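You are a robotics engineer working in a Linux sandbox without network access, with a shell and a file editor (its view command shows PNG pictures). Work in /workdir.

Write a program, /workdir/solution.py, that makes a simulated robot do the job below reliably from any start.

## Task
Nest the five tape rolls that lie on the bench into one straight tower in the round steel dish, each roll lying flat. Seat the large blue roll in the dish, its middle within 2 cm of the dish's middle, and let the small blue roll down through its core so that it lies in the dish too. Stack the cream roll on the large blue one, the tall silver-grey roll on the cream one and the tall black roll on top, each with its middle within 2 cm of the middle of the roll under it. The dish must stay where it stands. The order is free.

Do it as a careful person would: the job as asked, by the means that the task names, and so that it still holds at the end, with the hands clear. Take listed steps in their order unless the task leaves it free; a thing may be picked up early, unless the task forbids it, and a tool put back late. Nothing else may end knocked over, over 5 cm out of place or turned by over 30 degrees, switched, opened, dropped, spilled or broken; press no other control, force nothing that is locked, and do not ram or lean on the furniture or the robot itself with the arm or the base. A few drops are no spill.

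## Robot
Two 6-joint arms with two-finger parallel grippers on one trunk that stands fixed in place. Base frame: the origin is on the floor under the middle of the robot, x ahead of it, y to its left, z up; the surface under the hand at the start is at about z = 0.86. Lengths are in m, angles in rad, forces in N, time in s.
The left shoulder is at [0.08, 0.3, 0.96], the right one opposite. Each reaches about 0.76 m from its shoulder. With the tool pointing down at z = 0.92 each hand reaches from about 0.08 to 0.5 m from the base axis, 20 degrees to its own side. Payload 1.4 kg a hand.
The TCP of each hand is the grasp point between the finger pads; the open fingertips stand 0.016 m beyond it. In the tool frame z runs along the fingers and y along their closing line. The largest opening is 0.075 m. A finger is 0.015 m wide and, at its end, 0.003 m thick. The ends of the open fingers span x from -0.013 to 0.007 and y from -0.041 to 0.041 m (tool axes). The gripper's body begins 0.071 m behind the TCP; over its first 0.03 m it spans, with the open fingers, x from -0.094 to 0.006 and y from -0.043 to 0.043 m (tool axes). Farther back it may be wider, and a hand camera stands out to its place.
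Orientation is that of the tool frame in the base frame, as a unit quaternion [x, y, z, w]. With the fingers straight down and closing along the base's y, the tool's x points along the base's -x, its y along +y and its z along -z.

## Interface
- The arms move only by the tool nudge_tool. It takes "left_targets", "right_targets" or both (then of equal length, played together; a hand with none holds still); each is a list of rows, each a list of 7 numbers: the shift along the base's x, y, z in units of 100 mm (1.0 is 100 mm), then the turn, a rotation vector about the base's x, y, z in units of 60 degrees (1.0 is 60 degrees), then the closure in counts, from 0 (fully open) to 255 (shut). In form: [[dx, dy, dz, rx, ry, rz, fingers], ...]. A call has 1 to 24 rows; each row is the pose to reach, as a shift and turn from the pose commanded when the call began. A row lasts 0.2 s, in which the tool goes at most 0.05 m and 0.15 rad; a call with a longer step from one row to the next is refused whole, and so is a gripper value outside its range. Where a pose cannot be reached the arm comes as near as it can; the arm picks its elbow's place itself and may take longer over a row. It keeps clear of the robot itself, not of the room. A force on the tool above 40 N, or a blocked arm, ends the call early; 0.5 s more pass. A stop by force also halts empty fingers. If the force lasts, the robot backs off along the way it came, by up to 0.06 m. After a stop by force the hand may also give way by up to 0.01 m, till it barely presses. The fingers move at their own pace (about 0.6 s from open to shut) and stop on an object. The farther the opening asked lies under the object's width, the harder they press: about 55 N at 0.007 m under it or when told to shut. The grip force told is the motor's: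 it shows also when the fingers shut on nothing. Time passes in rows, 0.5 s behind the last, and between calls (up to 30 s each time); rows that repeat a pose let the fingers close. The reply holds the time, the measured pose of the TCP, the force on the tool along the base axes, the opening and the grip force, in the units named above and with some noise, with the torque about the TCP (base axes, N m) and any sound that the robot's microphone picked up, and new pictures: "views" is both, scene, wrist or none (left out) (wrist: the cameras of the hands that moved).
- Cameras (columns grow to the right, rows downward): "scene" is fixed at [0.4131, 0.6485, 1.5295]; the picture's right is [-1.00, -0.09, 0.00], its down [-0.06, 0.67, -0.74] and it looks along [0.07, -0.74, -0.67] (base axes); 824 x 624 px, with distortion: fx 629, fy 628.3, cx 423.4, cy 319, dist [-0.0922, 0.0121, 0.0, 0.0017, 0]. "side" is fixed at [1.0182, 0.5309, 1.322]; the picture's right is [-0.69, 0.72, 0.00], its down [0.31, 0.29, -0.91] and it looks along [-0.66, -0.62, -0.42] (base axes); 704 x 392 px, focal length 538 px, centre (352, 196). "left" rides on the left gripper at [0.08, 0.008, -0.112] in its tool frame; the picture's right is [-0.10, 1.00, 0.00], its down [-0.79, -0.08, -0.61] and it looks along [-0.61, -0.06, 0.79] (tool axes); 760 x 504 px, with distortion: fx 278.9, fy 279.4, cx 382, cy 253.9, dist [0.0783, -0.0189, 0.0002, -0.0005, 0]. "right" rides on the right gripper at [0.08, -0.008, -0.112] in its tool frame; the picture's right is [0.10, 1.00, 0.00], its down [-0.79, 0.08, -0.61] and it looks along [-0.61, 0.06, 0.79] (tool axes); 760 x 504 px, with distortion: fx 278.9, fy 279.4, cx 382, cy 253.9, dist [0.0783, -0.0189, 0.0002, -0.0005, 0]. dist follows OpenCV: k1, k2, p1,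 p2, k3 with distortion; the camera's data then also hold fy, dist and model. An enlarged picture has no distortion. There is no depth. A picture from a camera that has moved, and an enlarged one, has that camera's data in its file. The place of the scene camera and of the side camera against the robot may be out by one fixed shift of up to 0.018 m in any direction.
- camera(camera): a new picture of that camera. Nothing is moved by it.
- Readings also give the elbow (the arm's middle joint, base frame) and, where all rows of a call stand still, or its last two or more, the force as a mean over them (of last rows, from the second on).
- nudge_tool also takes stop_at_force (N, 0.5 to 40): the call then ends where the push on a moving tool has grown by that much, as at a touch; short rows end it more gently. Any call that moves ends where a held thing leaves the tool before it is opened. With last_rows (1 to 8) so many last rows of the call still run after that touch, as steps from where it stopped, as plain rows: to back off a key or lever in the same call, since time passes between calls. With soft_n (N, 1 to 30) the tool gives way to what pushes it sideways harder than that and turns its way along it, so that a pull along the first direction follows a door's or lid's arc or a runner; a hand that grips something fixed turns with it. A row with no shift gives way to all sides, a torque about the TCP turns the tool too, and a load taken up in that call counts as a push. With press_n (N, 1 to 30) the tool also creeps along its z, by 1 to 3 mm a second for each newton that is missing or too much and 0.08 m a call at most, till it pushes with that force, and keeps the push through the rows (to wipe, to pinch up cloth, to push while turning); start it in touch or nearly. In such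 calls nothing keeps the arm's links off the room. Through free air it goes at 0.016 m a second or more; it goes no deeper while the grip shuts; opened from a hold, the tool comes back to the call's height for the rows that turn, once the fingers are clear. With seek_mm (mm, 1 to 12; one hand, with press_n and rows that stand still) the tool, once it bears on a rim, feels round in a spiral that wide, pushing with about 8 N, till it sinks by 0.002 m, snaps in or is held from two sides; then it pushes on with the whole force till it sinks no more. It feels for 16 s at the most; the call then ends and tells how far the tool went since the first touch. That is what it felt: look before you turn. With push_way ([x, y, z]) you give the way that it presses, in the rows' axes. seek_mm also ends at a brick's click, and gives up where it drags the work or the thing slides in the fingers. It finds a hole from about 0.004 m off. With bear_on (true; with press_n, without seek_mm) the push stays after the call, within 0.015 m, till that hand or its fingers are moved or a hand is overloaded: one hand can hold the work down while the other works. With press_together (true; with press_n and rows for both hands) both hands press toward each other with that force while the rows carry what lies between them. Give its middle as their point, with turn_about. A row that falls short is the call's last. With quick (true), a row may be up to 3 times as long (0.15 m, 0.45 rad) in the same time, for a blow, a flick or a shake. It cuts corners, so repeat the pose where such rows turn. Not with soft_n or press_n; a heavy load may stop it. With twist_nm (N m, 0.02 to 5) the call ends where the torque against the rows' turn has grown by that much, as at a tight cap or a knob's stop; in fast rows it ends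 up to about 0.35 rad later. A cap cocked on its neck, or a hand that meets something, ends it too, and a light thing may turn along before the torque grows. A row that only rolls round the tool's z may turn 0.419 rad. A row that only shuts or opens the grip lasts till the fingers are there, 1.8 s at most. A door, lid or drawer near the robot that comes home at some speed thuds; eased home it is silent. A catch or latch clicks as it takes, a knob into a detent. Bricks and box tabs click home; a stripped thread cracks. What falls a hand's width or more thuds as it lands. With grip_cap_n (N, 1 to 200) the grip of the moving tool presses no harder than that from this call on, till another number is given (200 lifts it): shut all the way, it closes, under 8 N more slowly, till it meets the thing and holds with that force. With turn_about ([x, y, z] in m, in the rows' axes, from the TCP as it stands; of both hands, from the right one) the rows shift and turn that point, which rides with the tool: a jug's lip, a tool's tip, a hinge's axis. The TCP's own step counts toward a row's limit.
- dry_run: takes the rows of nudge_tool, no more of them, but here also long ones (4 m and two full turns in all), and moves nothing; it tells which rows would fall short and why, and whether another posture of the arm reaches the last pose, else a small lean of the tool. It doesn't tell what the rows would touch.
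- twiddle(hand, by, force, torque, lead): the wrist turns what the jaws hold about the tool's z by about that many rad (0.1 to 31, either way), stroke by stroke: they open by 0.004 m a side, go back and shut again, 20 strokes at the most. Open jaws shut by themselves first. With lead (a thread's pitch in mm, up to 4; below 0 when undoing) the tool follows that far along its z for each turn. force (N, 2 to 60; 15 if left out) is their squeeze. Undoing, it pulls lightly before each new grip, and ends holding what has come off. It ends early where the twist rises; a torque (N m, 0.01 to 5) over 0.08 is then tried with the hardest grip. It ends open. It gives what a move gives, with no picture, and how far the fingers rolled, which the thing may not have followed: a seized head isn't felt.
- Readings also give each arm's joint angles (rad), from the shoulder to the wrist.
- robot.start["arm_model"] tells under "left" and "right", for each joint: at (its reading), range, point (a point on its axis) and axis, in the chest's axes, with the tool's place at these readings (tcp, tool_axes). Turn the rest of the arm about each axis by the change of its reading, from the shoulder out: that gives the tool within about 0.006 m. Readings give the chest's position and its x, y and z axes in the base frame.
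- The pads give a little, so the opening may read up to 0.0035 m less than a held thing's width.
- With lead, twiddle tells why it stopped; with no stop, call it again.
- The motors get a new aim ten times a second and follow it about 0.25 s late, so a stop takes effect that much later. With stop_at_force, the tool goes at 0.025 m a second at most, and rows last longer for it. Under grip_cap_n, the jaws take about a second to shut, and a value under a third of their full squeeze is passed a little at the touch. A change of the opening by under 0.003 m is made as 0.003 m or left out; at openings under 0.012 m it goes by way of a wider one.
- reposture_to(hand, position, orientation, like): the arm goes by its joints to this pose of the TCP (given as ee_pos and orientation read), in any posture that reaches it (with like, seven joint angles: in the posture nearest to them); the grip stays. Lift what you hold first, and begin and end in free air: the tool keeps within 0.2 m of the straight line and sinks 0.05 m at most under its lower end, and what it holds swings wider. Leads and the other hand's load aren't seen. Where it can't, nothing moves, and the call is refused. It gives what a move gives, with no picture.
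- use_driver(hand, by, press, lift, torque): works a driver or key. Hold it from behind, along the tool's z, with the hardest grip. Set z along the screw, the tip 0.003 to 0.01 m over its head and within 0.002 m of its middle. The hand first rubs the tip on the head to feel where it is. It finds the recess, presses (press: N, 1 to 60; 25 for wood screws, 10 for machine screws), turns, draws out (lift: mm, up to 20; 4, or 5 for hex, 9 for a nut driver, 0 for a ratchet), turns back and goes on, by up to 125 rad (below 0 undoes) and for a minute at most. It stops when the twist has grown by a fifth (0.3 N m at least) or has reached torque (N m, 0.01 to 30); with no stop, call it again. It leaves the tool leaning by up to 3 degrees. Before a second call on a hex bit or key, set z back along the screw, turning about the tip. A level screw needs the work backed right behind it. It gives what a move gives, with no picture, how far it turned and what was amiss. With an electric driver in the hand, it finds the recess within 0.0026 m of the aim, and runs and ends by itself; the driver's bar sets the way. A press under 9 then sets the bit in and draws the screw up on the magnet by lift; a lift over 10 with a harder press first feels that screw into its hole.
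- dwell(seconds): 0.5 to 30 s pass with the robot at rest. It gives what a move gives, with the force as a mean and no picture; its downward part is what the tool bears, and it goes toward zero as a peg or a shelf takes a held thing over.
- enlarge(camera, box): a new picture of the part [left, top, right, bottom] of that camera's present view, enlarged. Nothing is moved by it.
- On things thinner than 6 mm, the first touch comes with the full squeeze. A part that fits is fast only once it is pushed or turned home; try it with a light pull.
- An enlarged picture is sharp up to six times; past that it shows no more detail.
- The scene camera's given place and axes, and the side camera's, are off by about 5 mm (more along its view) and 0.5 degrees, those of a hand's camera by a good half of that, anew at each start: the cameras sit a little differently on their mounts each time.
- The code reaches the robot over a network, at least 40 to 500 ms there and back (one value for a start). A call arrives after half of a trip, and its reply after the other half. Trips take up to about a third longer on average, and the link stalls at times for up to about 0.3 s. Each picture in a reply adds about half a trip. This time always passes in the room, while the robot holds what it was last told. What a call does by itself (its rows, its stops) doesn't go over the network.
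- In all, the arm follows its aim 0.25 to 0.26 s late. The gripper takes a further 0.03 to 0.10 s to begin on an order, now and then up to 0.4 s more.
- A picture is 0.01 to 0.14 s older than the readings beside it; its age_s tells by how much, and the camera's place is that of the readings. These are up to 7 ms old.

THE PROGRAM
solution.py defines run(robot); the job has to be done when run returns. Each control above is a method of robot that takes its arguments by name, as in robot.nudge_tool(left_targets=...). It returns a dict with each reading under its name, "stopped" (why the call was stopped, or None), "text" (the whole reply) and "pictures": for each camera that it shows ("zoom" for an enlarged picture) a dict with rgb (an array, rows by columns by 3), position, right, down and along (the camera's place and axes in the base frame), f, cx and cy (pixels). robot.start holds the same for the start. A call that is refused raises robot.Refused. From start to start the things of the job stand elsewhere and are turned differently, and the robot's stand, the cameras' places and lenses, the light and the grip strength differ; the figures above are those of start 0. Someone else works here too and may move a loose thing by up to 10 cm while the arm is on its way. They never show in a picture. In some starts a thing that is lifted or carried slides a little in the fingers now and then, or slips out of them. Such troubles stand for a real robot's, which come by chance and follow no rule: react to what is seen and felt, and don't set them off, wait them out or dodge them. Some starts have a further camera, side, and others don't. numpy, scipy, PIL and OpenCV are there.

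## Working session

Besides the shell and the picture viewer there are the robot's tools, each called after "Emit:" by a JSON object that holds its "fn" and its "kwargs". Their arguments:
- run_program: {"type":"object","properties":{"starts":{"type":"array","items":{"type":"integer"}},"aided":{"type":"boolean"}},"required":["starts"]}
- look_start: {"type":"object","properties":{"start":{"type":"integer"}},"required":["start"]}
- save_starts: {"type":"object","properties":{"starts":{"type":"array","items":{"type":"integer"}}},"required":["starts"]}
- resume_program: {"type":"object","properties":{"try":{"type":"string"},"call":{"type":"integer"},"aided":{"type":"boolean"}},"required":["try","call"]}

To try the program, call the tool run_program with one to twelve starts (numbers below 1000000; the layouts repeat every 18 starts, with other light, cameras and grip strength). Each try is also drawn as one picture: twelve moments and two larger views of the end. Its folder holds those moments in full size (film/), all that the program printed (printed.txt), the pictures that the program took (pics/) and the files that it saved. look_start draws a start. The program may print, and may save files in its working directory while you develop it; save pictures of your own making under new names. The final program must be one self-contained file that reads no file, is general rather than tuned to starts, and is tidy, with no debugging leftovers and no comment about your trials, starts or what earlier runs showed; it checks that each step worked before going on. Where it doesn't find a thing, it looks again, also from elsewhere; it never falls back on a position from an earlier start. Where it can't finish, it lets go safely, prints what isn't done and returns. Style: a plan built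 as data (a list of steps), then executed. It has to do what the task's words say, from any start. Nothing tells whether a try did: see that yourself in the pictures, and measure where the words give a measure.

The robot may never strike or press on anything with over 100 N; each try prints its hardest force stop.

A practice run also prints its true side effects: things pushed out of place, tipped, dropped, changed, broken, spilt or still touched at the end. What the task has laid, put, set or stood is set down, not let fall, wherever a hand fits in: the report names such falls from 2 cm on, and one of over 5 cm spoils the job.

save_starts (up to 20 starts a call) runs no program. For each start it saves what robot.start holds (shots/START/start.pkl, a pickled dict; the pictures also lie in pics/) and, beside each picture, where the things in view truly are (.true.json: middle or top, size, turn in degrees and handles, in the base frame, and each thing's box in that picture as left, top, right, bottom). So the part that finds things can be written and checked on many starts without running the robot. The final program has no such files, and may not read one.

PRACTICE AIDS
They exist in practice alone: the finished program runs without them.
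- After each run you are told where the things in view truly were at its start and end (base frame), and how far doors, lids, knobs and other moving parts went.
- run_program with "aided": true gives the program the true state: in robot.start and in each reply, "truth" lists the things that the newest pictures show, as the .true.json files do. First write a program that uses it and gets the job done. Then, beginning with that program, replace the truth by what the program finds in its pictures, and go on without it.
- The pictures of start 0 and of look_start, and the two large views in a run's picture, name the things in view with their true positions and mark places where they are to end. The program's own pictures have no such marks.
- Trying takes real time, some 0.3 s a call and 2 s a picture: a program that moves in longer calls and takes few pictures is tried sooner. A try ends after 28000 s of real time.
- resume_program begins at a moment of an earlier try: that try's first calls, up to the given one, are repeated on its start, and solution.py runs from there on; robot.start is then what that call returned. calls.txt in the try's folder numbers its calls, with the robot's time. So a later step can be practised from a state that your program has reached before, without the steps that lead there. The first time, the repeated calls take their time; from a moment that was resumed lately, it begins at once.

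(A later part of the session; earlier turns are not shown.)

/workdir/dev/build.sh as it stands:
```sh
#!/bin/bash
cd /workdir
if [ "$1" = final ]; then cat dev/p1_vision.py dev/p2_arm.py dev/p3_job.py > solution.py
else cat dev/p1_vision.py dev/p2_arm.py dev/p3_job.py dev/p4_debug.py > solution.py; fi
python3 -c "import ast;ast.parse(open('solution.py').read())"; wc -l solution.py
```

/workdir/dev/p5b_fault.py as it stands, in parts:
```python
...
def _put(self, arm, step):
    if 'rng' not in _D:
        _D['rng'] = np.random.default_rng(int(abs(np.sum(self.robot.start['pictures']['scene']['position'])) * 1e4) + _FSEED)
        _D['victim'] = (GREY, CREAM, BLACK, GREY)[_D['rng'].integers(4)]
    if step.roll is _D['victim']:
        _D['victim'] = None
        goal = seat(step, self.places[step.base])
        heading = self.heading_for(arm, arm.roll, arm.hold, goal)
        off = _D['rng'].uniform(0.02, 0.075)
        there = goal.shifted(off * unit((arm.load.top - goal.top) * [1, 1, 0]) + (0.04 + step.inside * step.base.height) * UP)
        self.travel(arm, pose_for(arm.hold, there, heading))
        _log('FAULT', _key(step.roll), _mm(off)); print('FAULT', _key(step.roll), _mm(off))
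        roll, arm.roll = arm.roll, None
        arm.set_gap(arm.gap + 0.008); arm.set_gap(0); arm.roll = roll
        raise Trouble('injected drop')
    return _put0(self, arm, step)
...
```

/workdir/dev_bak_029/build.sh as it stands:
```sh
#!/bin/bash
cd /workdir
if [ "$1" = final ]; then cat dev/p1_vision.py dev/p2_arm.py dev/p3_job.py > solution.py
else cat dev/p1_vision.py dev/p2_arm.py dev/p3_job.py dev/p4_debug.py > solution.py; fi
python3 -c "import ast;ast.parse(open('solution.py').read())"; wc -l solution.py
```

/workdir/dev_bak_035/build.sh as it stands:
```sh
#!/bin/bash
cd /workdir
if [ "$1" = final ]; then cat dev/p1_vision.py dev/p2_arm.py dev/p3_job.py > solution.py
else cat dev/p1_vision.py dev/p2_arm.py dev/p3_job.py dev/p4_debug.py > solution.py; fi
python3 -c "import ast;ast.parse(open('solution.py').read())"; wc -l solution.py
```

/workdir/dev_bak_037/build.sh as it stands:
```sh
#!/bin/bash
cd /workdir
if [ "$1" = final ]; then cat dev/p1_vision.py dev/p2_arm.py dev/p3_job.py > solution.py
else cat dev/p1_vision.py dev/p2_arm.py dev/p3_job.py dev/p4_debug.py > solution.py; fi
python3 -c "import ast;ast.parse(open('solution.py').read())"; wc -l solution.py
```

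```bash
cd /workdir && grep -l -i -E "left the|leaves|slid out|was stopped" runs/*/printed.txt | while read f; do echo "$f: $(grep -i -E 'left the|leaves|slid out|was stopped' $f | cut -c1-170 | tr '\n' '|')"; done; ls runs | wc -l
```

```text
runs/006_start0/printed.txt: Setback: the left arm was stopped: stopped in row 6 (left hand): the held thing left the tool; the commanded pose is now the measured one.|
runs/006_start1/printed.txt: Setback: the left arm was stopped: stopped in row 6 (left hand): the held thing left the tool; the commanded pose is now the measured one.|Setback: the left arm was stopped: stopped in row 6 (left hand): the held thing left the tool; the commanded pose is now the measured one.|
runs/007_start0/printed.txt: Setback: the right arm was stopped: stopped in row 5 (right hand): the held thing left the tool; the commanded pose is now the measured one.|
runs/007_start1/printed.txt: Setback: the right arm was stopped: stopped in row 4 (right hand): the held thing left the tool; the commanded pose is now the measured one.|
runs/008_start1/printed.txt: Setback: the left arm was stopped: stopped in row 5 (left hand): the held thing left the tool; the commanded pose is now the measured one.|
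runs/009_start10/printed.txt: Setback: the right arm was stopped: stopped in row 7 (right hand): the held thing left the tool; the commanded pose is now the measured one.|Setback: the right arm was stopped: stopped in row 5 (right hand): the held thing left the tool; the commanded pose is now the measured one.|
runs/009_start7/printed.txt: Setback: the right arm was stopped: stopped in row 8 (right hand): the held thing left the tool; the commanded pose is now the measured one.|
runs/012_start12/printed.txt: Setback: the right arm was stopped: stopped in row 6 (right hand): the held thing left the tool; the commanded pose is now the measured one.|
runs/012_start5/printed.txt: Setback: the black roll has slid out of sight.|
runs/016_start15/printed.txt: Setback: the left arm was stopped: stopped in row 9 (left hand): the held thing left the tool; the commanded pose is now the measured one.|
runs/016_start16/printed.txt: Setback: the left arm was stopped: stopped in row 5 (left hand): the held thing left the tool; the commanded pose is now the measured one.|
runs/017_start19/printed.txt: Setback: the right arm was stopped: stopped in row 7 (right hand): the held thing left the tool; the commanded pose is now the measured one.|
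runs/017_start20/printed.txt: Setback: the left arm was stopped: stopped in row 7 (left hand): the held thing left the tool; the commanded pose is now the measured one.|Setback: the left arm was stopped: stopped in row 7 (left hand): the held thing left the tool; the commanded pose is now the measured one.|Setback: the left arm was stopped: stopped in row 7 (left hand): the held thing left the tool; the commanded pose is now the measured one.|Setback: the right arm was stopped: stopped in row 7 (right hand): the held thing left the tool; the commanded pose is now the measured one.|Setback: the right arm was stopped: stopped in row 7 (right hand): the held thing left the tool; the commanded pose is now the measured one.|
runs/017_start22/printed.txt: Setback: the left arm was stopped: stopped in row 7 (left hand): the held thing left the tool; the commanded pose is now the measured one.|
runs/020_start32/printed.txt: Setback: the left arm was stopped: stopped in row 6 (left hand): the held thing left the tool; the commanded pose is now the measured one.|
runs/023_start42/printed.txt: Setback: the left arm was stopped: stopped in row 6 (left hand): the held thing left the tool; the commanded pose is now the measured one.|
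runs/023_start46/printed.txt: Setback: the right arm was stopped: stopped in row 11 (right hand): the held thing left the tool; the commanded pose is now the measured one.|
runs/025_start49/printed.txt: Setback: the right arm was stopped: stopped in row 6 (right hand): the held thing left the tool; the commanded pose is now the measured one.|
runs/026_start60/printed.txt: Setback: the left arm was stopped: stopped in row 7 (left hand): the held thing left the tool; the commanded pose is now the measured one.|
runs/026_start65/printed.txt: Setback: the right arm was stopped: stopped in row 8 (right hand): the held thing left the tool; the commanded pose is now the measured one.|
runs/026_start67/printed.txt: Setback: the right arm was stopped: stopped in row 9 (right hand): the arm was blocked (hand on the other arm); the commanded pose is now the measured one.|
runs/026_start73/printed.txt: Setback: the left arm was stopped: stopped in row 7 (left hand): the held thing left the tool; the commanded pose is now the measured one.|
runs/026_start76/printed.txt: Setback: the right arm was stopped: stopped in row 9 (right hand): the held thing left the tool; the commanded pose is now the measured one.|
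runs/031_start32/printed.txt: Setback: the right arm was stopped: stopped in row 10 (right hand): the held thing left the tool; the commanded pose is now the measured one.|
runs/033_start33/printed.txt: Setback: the right arm was stopped: stopped in row 4 (right hand): the held thing left the tool; the commanded pose is now the measured one.|
runs/034_start85/printed.txt: Setback: the right arm was stopped: stopped in row 7 (right hand): the held thing left the tool; the commanded pose is now the measured one.|Setback: the left arm was stopped: stopped in row 4 (left hand): the held thing left the tool; the commanded pose is now the measured one.|
132
```

```bash
cd /workdir && for d in 009_start10 009_start7 012_start12 016_start15 016_start16 017_start19 017_start20 017_start22 020_start32 023_start42 023_start46 031_start32 033_start33; do echo "== $d"; grep -B7 "TROUBLE.*left the tool" runs/$d/log.txt 2>/dev/null | grep -E "move|PICK|PUT|LET_DOWN|RELEASE|PARK" | tail -n 40 | cut -c1-110 | awk '{a[NR]=$0} /left the tool|stopped in/ {print a[NR-2]; print a[NR-1]; print a[NR]; print "--"}'; done
```

```text
== 009_start10
47   move r 4 ask [-2 1 -4] got [-2 1 -5] z883 F3 gap 34.3/140  
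48   move r 5 ask [0 0 0] got [0 0 -0] z883 F4 gap 14.7/255  
49   move r 7 ask [0 0 40] got [-5 -2 17] z900 F3 gap 0.0/255 stopped in row 7 (right hand): the held thing le
--
68 PUT right small
69   move r 4 ask [0 0 12] got [1 1 13] z913 F2 gap 15.3/255  
70   move r 13 ask [-51 160 46] got [-20 71 26] z938 F1 gap 0.0/255 stopped in row 5 (right hand): the held th
--
== 009_start7
123 PUT_DOWN right 
124   move r 4 ask [0 0 14] got [-0 -0 14] z981 F7 gap 17.3/255  
125   move r 15 ask [-16 -208 -58] got [-6 -130 -60] z922 F2 gap 0.0/255 stopped in row 8 (right hand): the he
--
== 012_start12
124 PUT right black
125   move r 9 ask [0 0 22] got [1 0 20] z941 F3 gap 20.7/255  
126   move r 22 ask [-144 320 113] got [-37 97 18] z959 F1 gap 0.0/255 stopped in row 6 (right hand): the held
--
== 016_start15
114   move l 7 ask [0 0 40] got [-10 -2 21] z914 F5 gap 19.7/255  
114 PUT left silve
115   move l 9 ask [0 0 23] got [3 3 26] z940 F1 gap 0.0/255 stopped in row 9 (left hand): the held thing left
--
== 016_start16
80   move l 7 ask [-3 2 -39] got [-2 3 -38] z896 F3 gap 38.0/126  
81   move l 5 ask [0 0 0] got [-0 0 -1] z895 F3 gap 18.1/255  
82   move l 7 ask [0 0 40] got [-2 -0 27] z922 F1 gap 0.0/255 stopped in row 5 (left hand): the held thing lef
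--
== 017_start19
142 PUT_DOWN right 
143   move r 9 ask [0 0 24] got [1 0 21] z950 F4 gap 20.7/255  
144   move r 18 ask [-68 269 -6] got [-27 129 12] z962 F1 gap 0.0/255 stopped in row 7 (right hand): the held 
--
== 017_start20
18   move l 6 ask [1 -2 -35] got [3 -4 -37] z888 F3 gap 38.0/126  
19   move l 5 ask [0 0 0] got [-0 -0 -0] z888 F2 gap 18.0/255  
20   move l 7 ask [0 0 40] got [-0 1 41] z929 F1 gap 0.0/255 stopped in row 7 (left hand): the held thing left
--
60   move l 4 ask [1 1 3] got [2 1 -1] z886 F6 gap 38.0/126  
61   move l 5 ask [0 0 0] got [0 0 -0] z886 F3 gap 16.8/255  
62   move l 7 ask [0 0 40] got [-2 0 33] z920 F1 gap 0.0/255 stopped in row 7 (left hand): the held thing left
--
82   move l 4 ask [0 -1 4] got [1 -1 0] z887 F2 gap 38.0/126  
83   move l 5 ask [0 0 0] got [0 0 0] z887 F2 gap 16.0/255  
84   move l 7 ask [0 0 40] got [-3 3 32] z919 F1 gap 0.0/255 stopped in row 7 (left hand): the held thing left
--
134   move r 6 ask [1 1 -31] got [1 0 -29] z893 F3 gap 33.6/140  
135   move r 5 ask [0 0 0] got [1 1 0] z893 F3 gap 14.0/255  
136   move r 7 ask [0 0 40] got [-3 -0 31] z924 F1 gap 0.0/255 stopped in row 7 (right hand): the held thing l
--
153   move r 4 ask [-1 1 -5] got [-2 -0 -6] z892 F3 gap 34.0/140  
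154   move r 5 ask [0 0 0] got [0 -0 0] z893 F3 gap 14.4/255  
155   move r 7 ask [0 0 40] got [-4 -0 21] z914 F1 gap 0.0/255 stopped in row 7 (right hand): the held thing l
--
== 017_start22
86 PUT left cream
87   move l 9 ask [0 0 10] got [1 0 9] z929 F3 gap 15.2/255  
88   move l 18 ask [22 -272 43] got [14 -119 43] z972 F2 gap 0.0/255 stopped in row 7 (left hand): the held th
--
== 020_start32
121   move l 7 ask [0 0 40] got [-9 0 23] z915 F2 gap 20.8/255  
122   move l 9 ask [0 0 35] got [0 1 36] z951 F10 gap 18.0/255  
123   move l 15 ask [-42 -211 43] got [-20 -108 59] z1010 F1 gap 0.0/255 stopped in row 6 (left hand): the hel
--
== 023_start42
199   move l 7 ask [-1 2 -39] got [-2 2 -41] z914 F2 gap 39.7/121  
200   move l 5 ask [0 0 0] got [1 -1 0] z915 F3 gap 18.6/255  
201   move l 7 ask [0 0 40] got [1 1 37] z952 F2 gap 0.0/255 stopped in row 6 (left hand): the held thing left
--
== 023_start46
145 PUT_DOWN right 
146   move r 9 ask [0 0 37] got [1 0 39] z959 F9 gap 20.2/255  
147   move r 14 ask [-178 75 -26] got [-169 75 1] z960 F1 gap 0.0/255 stopped in row 11 (right hand): the held
--
== 031_start32
264 PUT right black
265   move r 9 ask [0 0 40] got [2 0 45] z956 F9 gap 20.8/255  
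266   move r 24 ask [-157 304 97] got [-49 168 36] z992 F1 gap 0.0/255 stopped in row 10 (right hand): the hel
--
== 033_start33
200 PUT right black
201   move r 9 ask [-8 2 33] got [-7 2 17] z943 F8 gap 21.3/255  
202   move r 24 ask [-180 430 109] got [-20 65 25] z968 F2 gap 0.0/255 stopped in row 4 (right hand): the held
--
```

```bash
cd /workdir && sed -i 's/uniform(0.02, 0.075)/uniform(0.02, 0.03)/; s/(0.04 + step.inside/(0.028 + step.inside/' dev/p5b_fault.py && dev/build.sh && cat dev/p5b_fault.py >> solution.py && echo "ROUNDS = 14" >> solution.py && python3 -c "import ast;ast.parse(open('solution.py').read())"
```

```text
1320 solution.py
```

Emit:
{"fn": "run_program", "kwargs": {"starts": [39,22,32], "aided": true}}

```text
start 39: the program ran to its end; ended at 728 s after 322 calls; force stops 0; side effects: none; picture: runs/040_start39/film.png
truly, at the start (base frame, m): masking tape middle [0.511, -0.157, 0.872], turned 46.0 degrees; screw dish middle [0.542, 0.09, 0.881], turned -135.0 degrees; insulating tape middle [0.666, -0.198, 0.869], turned -105.0 degrees; masking tape middle [0.502, 0.315, 0.872], turned -18.0 degrees; duct tape middle [0.66, 0.33, 0.884], turned -90.0 degrees; duct tape middle [0.592, -0.315, 0.884], turned 8.0 degrees; sponge middle [0.76, 0.38, 0.876]; drive pulley middle [0.75, 0.185, 0.867], turned -90.0 degrees; felt oil applicator middle [0.53, -0.66, 0.886], turned -90.0 degrees; wire basket middle [0.585, 0.64, 0.897], turned -90.0 degrees; drip tray middle [0.585, 0.64, 0.868], turned -90.0 degrees; brass gear middle [0.78, 0.24, 0.866], turned -90.0 degrees; stripped tape transport middle [0.765, 0.1, 0.868], turned -87.0 degrees; 3 x 10 mm flange screw middle [0.785, -0.123, 0.863], turned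 41.0 degrees; 3 x 8 mm tapping screw middle [0.767, -0.084, 0.862], turned 15.0 degrees; push rivet middle [0.774, -0.094, 0.863], turned -37.0 degrees
truly, at the end (base frame, m): masking tape middle [0.543, 0.094, 0.886], turned 82.0 degrees; screw dish middle [0.542, 0.09, 0.881], turned -135.0 degrees; insulating tape middle [0.549, 0.09, 0.883], turned -77.0 degrees; masking tape middle [0.545, 0.096, 0.911], turned -57.0 degrees; duct tape middle [0.545, 0.095, 0.948], turned -169.0 degrees; duct tape middle [0.545, 0.097, 0.996], turned 34.0 degrees
truly, parts that move: input selector turns from -55 (shut) to 55 (open) degrees: -55 at the start, -55 to -55 on the way, -55 at the end; bath start key slides from 0 (shut) to 2 (open) mm: -0 at the start, -0 to -0 on the way, -0 at the end; volume knob turns from -135 (shut) to 135 (open) degrees: -135 at the start, -135 to -135 on the way, -135 at the end; bath lid turns from 0 (shut) to 100 (open) degrees: -0 at the start, -0 to -0 on the way, -0 at the end; bath timer turns from -45 (shut) to 45 (open) degrees: 0 at the start, 0 to 0 on the way, 0 at the end; joint cross turns from -40 (shut) to 40 (open) degrees: -30.9 at the start, -30.9 to -30.9 on the way, -30.9 at the end; test key slides from 0 (shut) to 2 (open) mm: -0 at the start, -0 to -0 on the way, -0 at the end
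BLIND black
FAULT silve [26]
Setback: injected drop.
The tower stands in the dish.

start 22: the program ran to its end; ended at 438 s after 224 calls; force stops 0; side effects: duct tape tipped; picture: runs/040_start22/film.png
truly, at the start (base frame, m): masking tape middle [0.36, -0.114, 0.872], turned 160.0 degrees; screw dish middle [0.44, 0.05, 0.881], turned -90.0 degrees; insulating tape middle [0.553, -0.097, 0.869], turned -160.0 degrees; masking tape middle [0.415, 0.254, 0.872], turned -17.0 degrees; duct tape middle [0.457, 0.416, 0.884], turned 171.0 degrees; duct tape middle [0.568, -0.252, 0.884], turned -127.0 degrees; sponge middle [0.61, 0.38, 0.876]; drive pulley middle [0.6, 0.185, 0.867], turned -90.0 degrees; brass gear middle [0.63, 0.24, 0.866], turned -90.0 degrees; nylon pinion middle [0.66, 0.175, 0.866], turned -90.0 degrees; stripped tape transport middle [0.615, 0.1, 0.868], turned -87.0 degrees; 3 x 10 mm flange screw middle [0.635, -0.123, 0.863], turned 41.0 degrees; 3 x 8 mm tapping screw middle [0.644, -0.13, 0.862], turned -37.0 degrees; push rivet middle [0.624, -0.094, 0.863], turned -37.0 degrees; 2.5 x 4 mm tapping screw middle [0.631, -0.099, 0.863], turned -90.0 degrees; 2.5 x 4 mm tapping screw middle [0.624, -0.09, 0.863], turned -90.0 degrees
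truly, at the end (base frame, m): masking tape middle [0.436, 0.053, 0.886], turned 178.0 degrees; screw dish middle [0.44, 0.05, 0.881], turned -90.0 degrees; insulating tape middle [0.439, 0.047, 0.883], turned -152.0 degrees; masking tape middle [0.438, 0.051, 0.911], turned 9.0 degrees; duct tape middle [0.441, 0.05, 0.948], turned 119.0 degrees; duct tape middle [0.436, 0.047, 0.996], turned 141.0 degrees; sponge middle [0.61, 0.38, 0.876]; wire basket middle [0.435, 0.64, 0.897], turned -90.0 degrees; drive pulley middle [0.6, 0.185, 0.867], turned -90.0 degrees; drip tray middle [0.435, 0.64, 0.868], turned -90.0 degrees; brass gear middle [0.63, 0.24, 0.866], turned -90.0 degrees; felt oil applicator middle [0.38, -0.66, 0.886], turned -90.0 degrees; 3 x 10 mm flange screw middle [0.635, -0.123, 0.863], turned 41.0 degrees; push rivet middle [0.624, -0.094, 0.863], turned -37.0 degrees; bath start key middle [0.598, 0.565, 0.901], slid to -0.0 (shut 0.0, open 0.002); thin panel nut middle [0.639, -0.098, 0.861], turned -72.0 degrees
truly, parts that move: input selector turns from -55 (shut) to 55 (open) degrees: -55 at the start, -55 to -55 on the way, -55 at the end; bath start key slides from 0 (shut) to 2 (open) mm: -0 at the start, -0 to -0 on the way, -0 at the end; bath timer turns from -45 (shut) to 45 (open) degrees: 0 at the start, 0 to 0 on the way, 0 at the end; bath lid turns from 0 (shut) to 100 (open) degrees: -0 at the start, -0 to -0 on the way, -0 at the end; joint yoke turns from -40 (shut) to 40 (open) degrees: 2.2 at the start, 2.2 to 2.2 on the way, 2.2 at the end
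BLIND silve
Setback: the left arm was stopped: stopped in row 6 (left hand): the held thing left the tool; the commanded pose is now the measured one.
FAULT black [29]
Setback: injected drop.
Setback: the right arm was stopped: stopped in row 4 (right hand): the held thing left the tool; the commanded pose is now the measured one.
The tower stands in the dish.

start 32: the program ran to its end; ended at 560 s after 225 calls; force stops 0; side effects: none; picture: runs/040_start32/film.png
truly, at the start (base frame, m): masking tape middle [0.523, -0.142, 0.872], turned -132.0 degrees; screw dish middle [0.564, 0.087, 0.881], turned 41.0 degrees; insulating tape middle [0.693, -0.155, 0.869], turned -63.0 degrees; masking tape middle [0.508, 0.271, 0.872], turned 7.0 degrees; duct tape middle [0.66, 0.33, 0.884], turned -90.0 degrees; duct tape middle [0.713, -0.306, 0.884], turned -147.0 degrees; sponge middle [0.76, 0.38, 0.876]; drive pulley middle [0.75, 0.185, 0.867], turned -90.0 degrees; felt oil applicator middle [0.53, -0.66, 0.886], turned -90.0 degrees; wire basket middle [0.585, 0.64, 0.897], turned -90.0 degrees; brass gear middle [0.78, 0.24, 0.866], turned -90.0 degrees; drip tray middle [0.585, 0.64, 0.868], turned -90.0 degrees; stripped tape transport middle [0.765, 0.1, 0.868], turned -87.0 degrees; 3 x 10 mm flange screw middle [0.785, -0.123, 0.863], turned 41.0 degrees; 3 x 8 mm tapping screw middle [0.767, -0.084, 0.862], turned 15.0 degrees; push rivet middle [0.774, -0.094, 0.863], turned -37.0 degrees
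truly, at the end (base frame, m): masking tape middle [0.562, 0.089, 0.886], turned -131.0 degrees; screw dish middle [0.564, 0.088, 0.881], turned 40.0 degrees; insulating tape middle [0.566, 0.085, 0.883], turned -53.0 degrees; masking tape middle [0.564, 0.085, 0.911], turned -8.0 degrees; duct tape middle [0.564, 0.084, 0.948], turned -142.0 degrees; duct tape middle [0.567, 0.089, 0.996], turned -93.0 degrees
truly, parts that move: input selector turns from -55 (shut) to 55 (open) degrees: -55 at the start, -55 to -55 on the way, -55 at the end; bath start key slides from 0 (shut) to 2 (open) mm: -0 at the start, -0 to -0 on the way, -0 at the end; volume knob turns from -135 (shut) to 135 (open) degrees: -135 at the start, -135 to -135 on the way, -135 at the end; bath lid turns from 0 (shut) to 100 (open) degrees: -0 at the start, -0 to -0 on the way, -0 at the end; bath timer turns from -45 (shut) to 45 (open) degrees: 0 at the start, 0 to 0 on the way, 0 at the end; outer nylon roller turns from 0 (shut) to 360 (open) degrees: 0 at the start, 0 to 0 on the way, 0 at the end
BLIND black
FAULT silve [23]
Setback: injected drop.
The tower stands in the dish.
```

```bash
cd /workdir && python3 dev/dig.py '040_*' | cut -c1-1300; n=$(grep -n FAULT runs/040_start22/log.txt | cut -d: -f1); sed -n "$n,\$p" runs/040_start22/log.txt | cut -c1-190 | head -70
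```

```text
040_start22 | 15 large l30 | 51 small r30 | 86 cream l30 !!97 the left arm was stopped: stopped in row 6 (left hand): the held thing NO#70(surv cream e0.00 c0.0 m-0.0) | 107 cream l30 | 135 silve l30 | 163 black r35 !!175 injected drop OK#112(surv black* e0.74 c0.8 m1.0) | 182 black r35 !!191 the right arm was stopped: stopped in row 4 (right hand): the held thi | 198 black r35 NO#126(pick black e0.00 c0.0 m-0.0)
040_start32 OK#42(surv dish e0.83 c1.0 m0.7) | 36 large l45 F16@48 | 73 small r50 | 113 cream l35 | 142 silve l40 !!154 injected drop NO#116(put_ silve e0.00 c0.0 m-0.0) | 171 silve l35 | 198 black r60
040_start39 NO#7(surv dish e0.61 c0.6 m1.0) OK#33(surv dish e0.81 c1.0 m0.7) NO#38(surv dish e0.00 c0.0 m-0.0) | 36 large r40 jump#50(dish 2 -3 5) | 75 small r45 | 110 cream l30 | 140 silve l45 !!152 injected drop NO#108(surv dish* e0.67 c0.8 m0.8) NO#109(surv dish* e0.55 c0.9 m0.5) OK#110(surv dish* e0.75 c0.7 m1.0) NO#113(surv silve* e0.00 c0.0 m-0.0) NO#125(pick silve e0.50 c0.6 m0.5) NO#126(pick silve e0.56 c0.6 m1.1) OK#134(surv dish* e0.95 c0.5 m1.1) | 193 cream r45 | 222 cream r45 | 250 silve l35 OK#185(surv dish* e0.93 c0.4 m1.0) | 279 black r55 jump#201(black 0 -0 9) OK#206(let_ black e0.69 c1.0 m2.1) jump#207(black -0 -0 10) jump#210(black -0 0 10) jump#212(black 0 -0 10) jump#214(black -0 -0 10) jump#216(black 1 0 9) jump#219(black 0 -0 9) [down 20 calls] OK#223(surv dish* e0.93 c0.4 m1.0)
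173 FAULT black [29]
174   move r 5 ask [0 0 0] got [3 2 2] z1040 F5 gap 28.2/159  
175   move r 5 ask [0 0 0] got [1 1 11] z1051 F5 gap 0.0/255  
175 TROUBLE injected drop
175 CLEAR_HANDS
176   move r 5 ask [0 0 0] got [-0 0 0] z1051 F4 gap 12.0/214  
177   move r 23 ask [-167 -335 -82] got [-164 -334 -74] z977 F2 gap 12.0/214  
177 SURVEY
179   fit#110 dish* e0.95 c0.6 m1.4 OK d [-0 -0 -1] ax [0. 0.] err [-0 -15 -1] T[440 50 902] t0
180   fit#111 silve e0.95 c1.0 m8.6 OK d [1 1 2] ax [-0.6  0.2] err [-0 -15 1] T[441 50 972] t0
181   fit#112 black* e0.74 c0.8 m1.0 OK d [4 30 -7] ax [-0.1  1.1] err [19 -14 -71] T[441 50 972] t0
182   fit#113 black e0.96 c1.0 m8.8 OK d [2 1 4] ax [-0.   0.3] err [-4 -17 -3] T[381 -164 908] t180
182    -> {'dish': '[440 35 902]', 'silve': '[440 35 971]', 'small': '[438 32 892]', 'cream': '[437 36 923]', 'large': '[435 38 898]', 'black': '[379 -179 908]'}
182 ROUTE black 
182    -> right pitch 35 hold [-5 46 -4] effort [2] to [440 35 1019]
182 PICK right black 
183   move r 5 ask [0 0 0] got [-1 -0 -0] z977 F2 gap 39.0/121  
184   move r 12 ask [127 70 -13] got [125 68 -11] z966 F3 gap 39.0/121  
185   move r 6 ask [0 0 0] got [-0 0 -0] z966 F2 gap 39.0/121  
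185   fit#114 black e0.88 c1.0 m7.4 OK d [-3 -4 -0] ax [0.1 0. ] err [-5 -19 -0] T[381 -164 908] t180
186   move r 6 ask [9 2 -22] got [10 3 -21] z944 F2 gap 39.0/121  
186   fit#115 black e0.89 c1.0 m7.5 OK d [1 -1 0] ax [-0.   0.2] err [-4 -21 0] T[381 -164 908] t180
187   move r 5 ask [0 -2 -14] got [0 -1 -13] z931 F2 gap 39.0/121  
187   fit#116 black e0.89 c1.0 m7.0 OK d [-0 -1 0] ax [0.  0.1] err [-4 -22 0] T[381 -164 908] t180
188   move r 6 ask [4 -1 -30] got [5 1 -31] z900 F2 gap 39.0/121  
188   fit#117 black e0.87 c1.0 m5.7 OK d [-0 0 0] ax [0.1 0. ] err [-5 -21 0] T[381 -164 908] t180
189   move r 5 ask [0 0 0] got [0 -0 0] z900 F3 gap 20.2/255  
190   move r 7 ask [0 0 40] got [-10 -4 21] z922 F5 gap 20.2/255  
190   fit#118 black e0.87 c1.0 m5.5 OK d [-3 -3 1] ax [3.1 0.1] err [-2 -22 1] T[366 -171 930] t177 hold [-2 43 -8] [34.7 -1. ]
190 PUT right black
191   move r 9 ask [0 0 43] got [9 1 36] z958 F0 gap 0.0/255 stopped in row 4 (right hand): the held thing left the tool; the commanded pose is now the measured one stopped in row 4 (right h
191 TROUBLE the right arm was stopped: stopped in row 4 (right hand): the held thing left the tool; the commanded pose is now the measured one
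191 CLEAR_HANDS
192   move r 5 ask [0 0 0] got [-0 0 0] z958 F0 gap 12.0/214  
193   move r 9 ask [0 0 12] got [-1 -0 8] z966 F2 gap 12.0/214  
194   move r 12 ask [-139 -69 3] got [-136 -68 7] z973 F2 gap 12.0/214  
194 SURVEY
196   fit#119 dish* e0.95 c0.6 m1.4 OK d [-0 -0 -1] ax [0. 0.] err [-0 -15 -1] T[440 50 902] t0
197   fit#120 silve e0.95 c1.0 m8.7 OK d [1 0 2] ax [-0.6  0.1] err [-0 -15 1] T[441 50 972] t0
198   fit#121 black e0.96 c1.0 m8.8 OK d [-9 4 -3] ax [0.  0.2] err [-3 -16 -3] T[367 -172 908] t180
198    -> {'dish': '[440 35 902]', 'silve': '[440 35 971]', 'small': '[438 32 892]', 'cream': '[437 36 923]', 'large': '[435 38 898]', 'black': '[366 -187 908]'}
198 ROUTE black 
198    -> right pitch 35 hold [-5 -46 -4] effort [3] to [440 35 1019]
198 PICK right black 
199   move r 5 ask [0 0 0] got [-1 -0 -0] z973 F1 gap 39.0/121  
200   move r 13 ask [80 150 -9] got [79 149 -5] z968 F2 gap 39.0/121  
201   move r 6 ask [0 0 0] got [-0 0 -0] z968 F2 gap 39.0/121  
201   fit#122 black e0.89 c1.0 m7.4 OK d [4 1 -0] ax [ 0.1 -0.7] err [2 -14 -0] T[367 -172 908] t180
202   move r 6 ask [17 5 -23] got [17 6 -21] z946 F2 gap 39.0/121  
202   fit#123 black e0.88 c1.0 m6.9 OK d [2 -3 -0] ax [-0.1 -0.1] err [4 -18 -0] T[367 -172 908] t180
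203   move r 5 ask [1 -4 -15] got [2 -3 -15] z931 F2 gap 39.0/121  
203   fit#124 black e0.87 c1.0 m6.9 OK d [-0 -0 0] ax [-0.  -0.1] err [3 -18 0] T[367 -172 908] t180
204   move r 6 ask [3 1 -29] got [4 1 -30] z901 F3 gap 39.0/121  
204   fit#125 black e0.83 c1.0 m5.5 OK d [-0 -0 -0] ax [0.  0.1] err [3 -18 -0] T[367 -172 908] t180
205   move r 5 ask [0 0 0] got [0 1 -1] z900 F2 gap 19.8/255  
206   move r 7 ask [0 0 40] got [-9 -7 25] z925 F5 gap 16.8/255  
206   fit#126 black e0.00 c0.0 m-0.0 NO d [0 0 0] ax [3.1 1.8] err [2 -16 21] T[360 -181 912] t180
206   fit#127 black e0.89 c1.0 m7.0 OK d [2 -3 -10] ax [ 0.5 -0.1] err [4 -18 1] T[360 -181 912] t180 hold [5 -50 12] [32.3 -0.7]
206 PUT right black
207   move r 9 ask [0 0 63] got [1 2 62] z987 F5 gap 16.8/255  
208   move r 15 ask [63 147 83] got [67 146 80] z1067 F9 gap 16.8/255  
209   move r 6 ask [0 0 0] got [-0 0 -0] z1067 F6 gap 16.8/255  
209   fit#128 black e0.87 c1.0 m6.7 OK d [-1 0 -0] ax [ 2.  -0.9] err [7 -12 1] T[453 -8 1052] t177 hold [6 -50 12] [32.  -0.6]
209   fit#129 silve e0.85 c0.6 m1.7 OK d [2 2 4] ax [-0.2 -1.2] err [1 -13 3] T[441 50 972] t0
209 LET_DOWN right  1.2459 
210   move r 10 ask [-23 50 -2] got [-26 48 5] z1072 F7 gap 16.8/255  
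210   fit#130 black e0.88 c1.0 m6.9 OK d [-0 0 0] ax [-0.4 -0.1] err [3 -11 -0] T[430 41 1058] t179 hold [5 -49 12] [32.  -0.7]
211   move r 5 ask [7 6 -13] got [6 7 -9] z1063 F3 gap 16.8/255  
211   fit#131 black e0.88 c1.0 m6.9 OK d [0 -0 -0] ax [-0.7 -0.7] err [3 -12 -0] T[436 48 1049] t179 hold [6 -50 12] [32.1 -0.7]
212   move r 5 ask [1 -1 -13] got [2 1 -23] z1040 F6 gap 16.8/255  
```

```bash
cd /workdir && n=$(grep -n FAULT runs/040_start39/log.txt | cut -d: -f1); sed -n "$n,\$p" runs/040_start39/log.txt | grep -v "  move" | cut -c1-170 | head -75; echo ......; n=$(grep -n "PUT right black" runs/040_start39/log.txt | cut -d: -f1); sed -n "$n,\$p" runs/040_start39/log.txt | cut -c1-150 | head -75
```

```text
150 FAULT silve [26]
152 TROUBLE injected drop
152 CLEAR_HANDS
154 SURVEY
156   fit#108 dish* e0.67 c0.8 m0.8 NO d [-2 3 -1] ax [ 0. -0.] err [-21 -7 -1] T[542 90 902] t0
156   fit#109 dish* e0.55 c0.9 m0.5 NO d [-1 6 -0] ax [-0.  0.] err [-19 -4 -0] T[542 90 902] t0
157   fit#110 dish* e0.75 c0.7 m1.0 OK d [-2 -3 -2] ax [0. 0.] err [-21 -6 -2] T[542 90 902] t0
158   fit#111 cream e0.85 c0.9 m6.4 OK d [-2 -13 2] ax [ 0.1 -0.2] err [-19 -10 1] T[540 77 924] t0
158   fit#112 cream e0.85 c0.9 m6.4 OK d [0 -0 0] ax [ 0.1 -0.2] err [-19 -10 1] T[540 77 924] t0
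159   fit#113 silve* e0.00 c0.0 m-0.0 NO d [0 0 0] ax [0. 0.] err [-38 -55 -32] T[575 168 940] t43
160   fit#114 black e0.96 c1.0 m9.3 OK d [-2 -0 -3] ax [ 0.3 -0.1] err [-17 -9 -3] T[592 -315 908] t0
160   fit#115 silve e0.88 c1.0 m6.2 OK d [30 57 -8] ax [15.7 36.2] err [-8 2 0] T[575 168 940] t43
161   fit#116 silve e0.91 c1.0 m6.6 OK d [-2 2 -3] ax [15.5 36.1] err [-10 4 -3] T[575 168 940] t43
161    -> {'dish': '[523 81 902]', 'cream': '[520 68 923]', 'small': '[529 82 892]', 'large': '[523 85 898]', 'black': '[577 -324 908]', 'silve': '[565 172 937]'}
161 PICK left silve 
164   fit#117 silve e0.85 c1.0 m6.6 OK d [-4 -11 -5] ax [16.4 38.2] err [-15 -7 -8] T[575 168 940] t43
165   fit#118 silve e0.83 c0.7 m5.4 OK d [-1 3 -2] ax [15.6 37.7] err [-15 -4 -4] T[575 168 940] t43
166   fit#119 silve e0.83 c0.6 m4.8 OK d [1 -0 -0] ax [16.7 37.1] err [-15 -5 -3] T[576 168 940] t43
167   fit#120 silve e0.82 c0.5 m4.3 OK d [-1 0 -0] ax [15.6 37.6] err [-15 -4 -3] T[575 168 940] t43
168   fit#121 silve e0.82 c1.0 m4.5 OK d [4 4 -0] ax [16.1 35.5] err [-14 -3 -2] T[578 171 939] t41
169   fit#122 silve e0.83 c0.6 m3.6 OK d [0 0 1] ax [15.9 35.5] err [-14 -4 -0] T[578 172 938] t41
170   fit#123 silve e0.82 c0.6 m3.6 OK d [0 0 0] ax [15.9 35.5] err [-13 -4 -1] T[578 172 938] t41
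171   fit#124 silve e0.84 c0.6 m3.8 OK d [0 0 -0] ax [15.9 35.6] err [-13 -3 -1] T[578 172 938] t41
173   fit#125 silve e0.50 c0.6 m0.5 NO d [3 4 3] ax [16.2 34.9] err [-15 -3 3] T[577 178 967] t40
173   fit#126 silve e0.56 c0.6 m1.1 NO d [3 4 13] ax [15.7 35.6] err [-15 -3 2] T[577 178 967] t40 hold [-3 48 -5] [40.5  0.5]
173 PUT_DOWN left 
176   fit#127 silve e0.87 c0.9 m5.6 OK d [3 3 3] ax [-0.6 -0.6] err [-21 -11 6] T[492 321 942] t1 hold [-7 51 -6] [37.8 -0.4]
176 LET_DOWN left  0.0154
177   fit#128 silve e0.87 c0.9 m5.4 OK d [0 -0 0] ax [-1.2 -0.2] err [-21 -11 6] T[504 319 936] t2 hold [-8 51 -6] [37.7 -0.4]
178   fit#129 silve e0.86 c0.9 m5.3 OK d [-0 1 -0] ax [-1.1  0. ] err [-21 -10 6] T[507 316 928] t1 hold [-7 51 -6] [37.7 -0.5]
179   fit#130 silve e0.86 c0.9 m5.3 OK d [0 -0 0] ax [-0.2 -0.1] err [-20 -10 7] T[501 317 916] t1 hold [-8 51 -6] [37.8 -0.4]
180   fit#131 silve e0.86 c0.9 m5.4 OK d [-0 -0 0] ax [-0.6 -0. ] err [-21 -11 6] T[503 317 909] t1 hold [-8 51 -6] [37.7 -0.5]
181   fit#132 silve e0.86 c0.9 m5.4 OK d [0 -0 -0] ax [-1.  -0.2] err [-20 -10 5] T[505 317 910] t2 hold [-8 50 -5] [37.7 -0.4]
181 RELEASE left 
183 TRUE drop2>3 t2>3 n1 slid5
186 CAME_ALONG left  silve
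186   fit#133 silve e0.00 c0.0 m-0.0 NO d [0 0 0] ax [-0.7 -0.8] err [-21 -9 36] T[508 317 908] t0
186    -> stays
186 CLEAR_HANDS
188 SURVEY
190   fit#134 dish* e0.95 c0.5 m1.1 OK d [-7 5 -8] ax [-0.  0.] err [-25 -4 -8] T[542 90 902] t0
191   fit#135 cream e0.93 c1.0 m7.9 OK d [2 -1 2] ax [ 0.1 -0.2] err [-18 -9 2] T[540 76 924] t0
192   fit#136 silve e0.94 c1.0 m8.0 OK d [-2 1 1] ax [ 0.  -0.1] err [-21 -9 1] T[508 317 908] t0
193   fit#137 black e0.96 c1.0 m9.3 OK d [-2 -0 -3] ax [ 0.3 -0.1] err [-17 -9 -3] T[592 -315 908] t0
193    -> {'dish': '[523 81 902]', 'cream': '[520 68 923]', 'small': '[529 82 892]', 'large': '[523 85 898]', 'silve': '[487 309 908]', 'black': '[577 -324 908]'}
193 ROUTE cream 
193    -> right pitch 45 hold [-3 -46 2] effort [9] to [494 -167 885]
193 PICK right cream 
197   fit#138 cream e0.93 c1.0 m7.6 OK d [-2 1 -2] ax [0.9 0.5] err [-21 -7 -2] T[540 76 924] t0
198   fit#139 cream e0.91 c0.9 m7.5 OK d [1 -1 -0] ax [ 0.1 -0.2] err [-19 -7 -1] T[540 76 924] t0
199   fit#140 cream e0.90 c0.9 m6.9 OK d [0 -0 0] ax [-0.1 -0. ] err [-19 -7 -0] T[540 76 924] t0
200   fit#141 cream e0.87 c1.0 m5.8 OK d [1 -1 -0] ax [0.3 0.1] err [-18 -8 -1] T[540 76 924] t0
202   fit#142 cream e0.91 c1.0 m6.1 OK d [-1 3 1] ax [0.5 1.3] err [-17 -9 -1] T[535 77 954] t2 hold [-3 -45 3] [45.5  0.7]
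202 PUT_DOWN right 
205   fit#143 cream e0.93 c1.0 m6.3 OK d [0 -1 0] ax [ 0.9 -0.2] err [-16 -12 -4] T[510 -155 922] t1 hold [-3 -45 3] [45.6  0.4]
205 LET_DOWN right  0.2981
206   fit#144 cream e0.91 c1.0 m6.1 OK d [0 -0 -0] ax [-0.5 -0.6] err [-17 -10 -5] T[511 -156 912] t2 hold [-3 -45 3] [45.5  0.3]
207   fit#145 cream e0.92 c1.0 m6.2 OK d [-1 -0 0] ax [-0.3  0.1] err [-18 -10 -5] T[512 -156 900] t1 hold [-2 -45 3] [45.6  0.4]
208   fit#146 cream e0.92 c1.0 m6.2 OK d [0 0 0] ax [-0.3  0.1] err [-17 -11 -5] T[511 -156 888] t1 hold [-2 -45 3] [45.4  0.4]
208 RELEASE right 
210 TRUE drop3>1 t1>1 n1 slid4
213 CAME_ALONG right  cream
213   fit#147 cream e0.52 c1.0 m0.9 NO d [5 5 1] ax [-1.1  4.7] err [-14 -6 27] T[515 -155 884] t0
213    -> stays
213 CLEAR_HANDS
215 SURVEY
217   fit#148 dish* e0.94 c0.6 m2.0 OK d [-6 5 -7] ax [-0.  0.] err [-24 -5 -7] T[542 90 902] t0
218   fit#149 black e0.96 c1.0 m9.3 OK d [-2 -0 -3] ax [ 0.3 -0. ] err [-17 -9 -3] T[592 -315 908] t0
219   fit#150 silve e0.94 c1.0 m8.1 OK d [1 -1 1] ax [ 0.  -0.1] err [-21 -9 1] T[508 317 908] t0
220   fit#151 large* e0.96 c1.0 m6.8 OK d [4 -3 6] ax [ 0.3 -0.2] err [-16 -12 5] T[543 94 898] t0
221   fit#152 small* e0.95 c0.9 m5.9 OK d [6 -5 9] ax [-0.   0.1] err [-13 -13 9] T[549 90 892] t0
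222   fit#153 cream e0.95 c1.0 m8.7 OK d [1 1 0] ax [ 0.1 -0.2] err [-17 -10 1] T[515 -155 884] t0
222    -> {'dish': '[523 81 902]', 'black': '[577 -324 908]', 'silve': '[487 309 908]', 'large': '[523 85 898]', 'small': '[529 82 892]', 'cream': '[498 -165 885]'}
222 ROUTE cream 
222    -> right pitch 45 hold [-3 46 2] effort [12] to [523 85 923]
......
287 PUT right black
288   move r 9 ask [0 0 40] got [0 0 37] z958 F5 gap 19.6/255  
289   move r 24 ask [-81 435 111] got [-75 432 122] z1081 F2 gap 19.6/255  
290   move r 4 ask [2 1 -2] got [0 -0 0] z1081 F6 gap 19.6/255  
291   move r 6 ask [0 0 0] got [0 0 0] z1081 F7 gap 19.6/255  
291   fit#193 black e0.80 c1.0 m2.2 OK d [-1 -0 1] ax [-2.6  0.6] err [-21 -10 6] T[486 111 1067] t5 hold [-3 47 0] [51.6  0.5]
291   fit#194 silve e0.89 c0.8 m4.0 OK d [-0 3 4] ax [ 1.3 -2.3] err [-20 -6 3] T[545 95 972] t0
291 LET_DOWN right  0.4284 
292   move r 10 ask [42 -31 -4] got [42 -30 -4] z1078 F9 gap 19.6/255  
292   fit#195 black e0.81 c1.0 m2.4 OK d [-0 0 0] ax [-0.6 -0.7] err [-20 -13 -0] T[526 85 1067] t1 hold [-3 48 -0] [50.9  0. ]
293   move r 6 ask [9 5 -17] got [8 5 -18] z1059 F10 gap 19.6/255  
293   fit#196 black e0.81 c1.0 m2.4 OK d [0 -0 0] ax [ 0.4 -0. ] err [-19 -12 0] T[533 89 1048] t2 hold [-4 48 0] [51.  0.]
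294   move r 4 ask [2 1 -2] got [1 -0 -1] z1058 F10 gap 19.6/255  
294   fit#197 black e0.80 c1.0 m2.3 OK d [0 0 -0] ax [0.8 0.2] err [-19 -13 -1] T[534 89 1047] t2 hold [-3 47 0] [51.4 -0. ]
295   move r 4 ask [3 2 -1] got [4 3 -2] z1056 F4 gap 19.6/255  
295   fit#198 black e0.82 c1.0 m2.4 OK d [-0 -0 0] ax [-0.5 -0.3] err [-20 -12 0] T[539 92 1044] t1 hold [-3 47 0] [50.8 -0.1]
296   move r 4 ask [-3 -2 -1] got [-1 -2 -10] z1045 F6 gap 19.6/255  
296   fit#199 black e0.76 c1.0 m2.0 OK d [0 0 -0] ax [0.8 0.7] err [-19 -12 0] T[537 90 1033] t2 hold [-3 48 0] [51.2  0. ]
297   move r 4 ask [-0 1 -0] got [0 1 -2] z1044 F6 gap 19.6/255  
297   fit#200 black e0.74 c1.0 m1.9 OK d [0 -0 -1] ax [0.7 0.6] err [-19 -11 0] T[537 90 1031] t2
297   fit#201 black e0.74 c1.0 m1.9 OK d [0 -0 9] ax [0.7 0.6] err [-19 -11 0] T[537 90 1031] t2 hold [-3 47 1] [51.6  0. ]
298   move r 4 ask [1 1 -0] got [0 0 -1] z1042 F6 gap 19.6/255  
298   fit#202 black e0.80 c1.0 m2.3 OK d [0 0 0] ax [0.2 0.3] err [-19 -12 0] T[538 91 1030] t1 hold [-3 47 1] [51.6  0.1]
299   move r 4 ask [1 1 -0] got [0 1 -0] z1042 F3 gap 19.6/255  
299   fit#203 black e0.81 c1.0 m2.3 OK d [0 -0 0] ax [-0.  -0.1] err [-20 -12 0] T[539 92 1030] t1 hold [-3 47 1] [51.6  0.2]
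300   move r 4 ask [0 -0 0] got [0 -1 0] z1042 F2 gap 19.6/255  
300   fit#204 black e0.79 c1.0 m2.2 OK d [0 0 0] ax [-0.1 -0.1] err [-20 -12 0] T[539 92 1030] t1 hold [-3 47 1] [51.5  0.3]
301   move r 4 ask [0 0 0] got [0 1 1] z1043 F5 gap 19.6/255  
301   fit#205 black e0.84 c1.0 m2.5 OK d [-0 0 -0] ax [-0.3  0.1] err [-20 -12 -0] T[539 92 1031] t0 hold [-3 47 1] [51.6  0.3]
302   move r 4 ask [0 -1 -0] got [-0 -1 4] z1047 F6 gap 19.6/255  
302   fit#206 black e0.69 c1.0 m2.1 OK d [-0 -0 1] ax [-0.9 -0.6] err [-21 -12 1] T[539 91 1035] t0
302   fit#207 black e0.74 c1.0 m1.9 OK d [-0 -0 10] ax [-0.7 -0.4] err [-21 -12 0] T[539 91 1035] t0 hold [-3 47 0] [50.8  0. ]
303   move r 4 ask [-2 -2 0] got [-2 -1 6] z1053 F3 gap 19.6/255  
303   fit#208 black e0.83 c1.0 m2.5 OK d [1 0 0] ax [-0.6 -0.6] err [-20 -12 0] T[537 90 1042] t0 hold [-4 48 1] [50.8  0.2]
304   move r 4 ask [-1 -1 0] got [-1 -1 3] z1056 F9 gap 19.6/255  
304   fit#209 black e0.75 c1.0 m2.5 OK d [-1 0 -0] ax [-0.4 -0.4] err [-19 -13 0] T[535 90 1045] t1
304   fit#210 black e0.76 c1.0 m2.7 OK d [-0 0 10] ax [-0.2 -0.3] err [-19 -13 -0] T[535 90 1045] t1 hold [-3 48 0] [50.8  0.1]
305   move r 4 ask [0 0 0] got [0 1 1] z1057 F13 gap 19.5/255  
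305   fit#211 black e0.74 c1.0 m2.5 OK d [0 -0 -0] ax [-0.1 -0.2] err [-20 -12 -1] T[536 90 1046] t1
305   fit#212 black e0.75 c1.0 m2.5 OK d [0 -0 10] ax [-0.2 -0.1] err [-20 -12 -1] T[536 90 1046] t1 hold [-3 48 1] [50.8  0.2]
306   move r 4 ask [-0 -0 -0] got [-0 0 0] z1057 F10 gap 19.5/255  
306   fit#213 black e0.71 c1.0 m2.2 OK d [-0 -0 0] ax [-0.  -0.1] err [-20 -11 -0] T[536 89 1046] t1
306   fit#214 black e0.71 c1.0 m2.2 OK d [-0 -0 10] ax [-0.1 -0.1] err [-20 -11 -0] T[536 89 1046] t1 hold [-3 48 0] [50.6  0.1]
307   move r 4 ask [0 -0 -1] got [0 0 0] z1057 F6 gap 19.5/255  
307   fit#215 black e0.74 c1.0 m1.9 OK d [0 0 -1] ax [0.2 0.5] err [-20 -11 -1] T[536 89 1046] t1
307   fit#216 black e0.73 c1.0 m1.8 OK d [1 0 9] ax [0.3 0.6] err [-20 -11 -1] T[536 89 1046] t1 hold [-3 48 1] [51.1  0.2]
308   move r 4 ask [3 2 -1] got [3 1 -2] z1055 F10 gap 19.5/255  
308   fit#217 black e0.79 c1.0 m2.2 OK d [-0 0 -0] ax [0.2 0.4] err [-19 -11 -1] T[538 91 1044] t1 hold [-3 48 1] [51.1  0.4]
309   move r 4 ask [0 0 -0] got [2 1 -7] z1049 F4 gap 19.5/255  
309   fit#218 black e0.74 c1.0 m1.9 OK d [0 -0 -0] ax [0.5 0.4] err [-19 -12 -1] T[540 93 1037] t1
309   fit#219 black e0.74 c1.0 m1.9 OK d [0 -0 9] ax [0.6 0.5] err [-19 -12 -1] T[540 93 1037] t1 hold [-3 47 2] [51.2  0.5]
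310   move r 5 ask [3 3 -13] got [3 3 -16] z1033 F9 gap 19.5/255  
310   fit#220 black e0.84 c1.0 m3.3 OK d [0 0 -0] ax [-0.4  0. ] err [-20 -12 0] T[544 96 1020] t0 hold [-3 48 2] [50.6  0.5]
311   move r 4 ask [-0 -1 -3] got [0 -1 -1] z1032 F4 gap 19.5/255  
311   fit#221 black e0.82 c1.0 m3.2 OK d [-0 0 0] ax [-0.5 -0.1] err [-19 -12 -0] T[544 96 1020] t0 hold [-3 48 2] [50.5  0.6]
311 RELEASE right 
312   move r 6 ask [0 0 -8] got [1 1 1] z1033 F9 gap 19.3/255  
313 TRUE drop1>2 t0>1 n1 slid1
314   move r 5 ask [0 0 0] got [3 2 3] z1036 F5 gap 33.4/142  
315   move r 9 ask [-5 -3 34] got [-4 -3 46] z1082 F2 gap 33.4/142  
316   move r 6 ask [0 0 0] got [0 0 0] z1082 F3 gap 33.4/142  
316 CAME_ALONG right  black
316   fit#222 black e0.00 c0.0 m-0.0 NO d [0 0 0] ax [-3.6 -2.9] err [-21 -14 51] T[545 97 1020] t0
316    -> stays
316 CLEAR_HANDS
317   move r 9 ask [0 0 13] got [-1 -1 17] z1099 F7 gap 33.4/142  
318   move r 24 ask [-290 -337 -115] got [-288 -336 -121] z978 F2 gap 33.4/142  
319   move r 3 ask [0 0 0] got [-0 -0 0] z978 F2 gap 33.4/142  
319 SURVEY
321   fit#223 dish* e0.93 c0.4 m1.0 OK d [-6 5 -8] ax [-0. -0.] err [-25 -4 -8] T[542 90 902] t0
322   fit#224 black e0.96 c1.0 m8.5 OK d [-1 5 -2] ax [ 0.4 -0.3] err [-20 -8 -3] T[545 97 1020] t0
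322    -> {'dish': '[523 81 902]', 'black': '[526 88 1019]', 'small': '[529 82 892]', 'cream': '[526 88 923]', 'silve': '[525 86 971]', 'large': '[523
```

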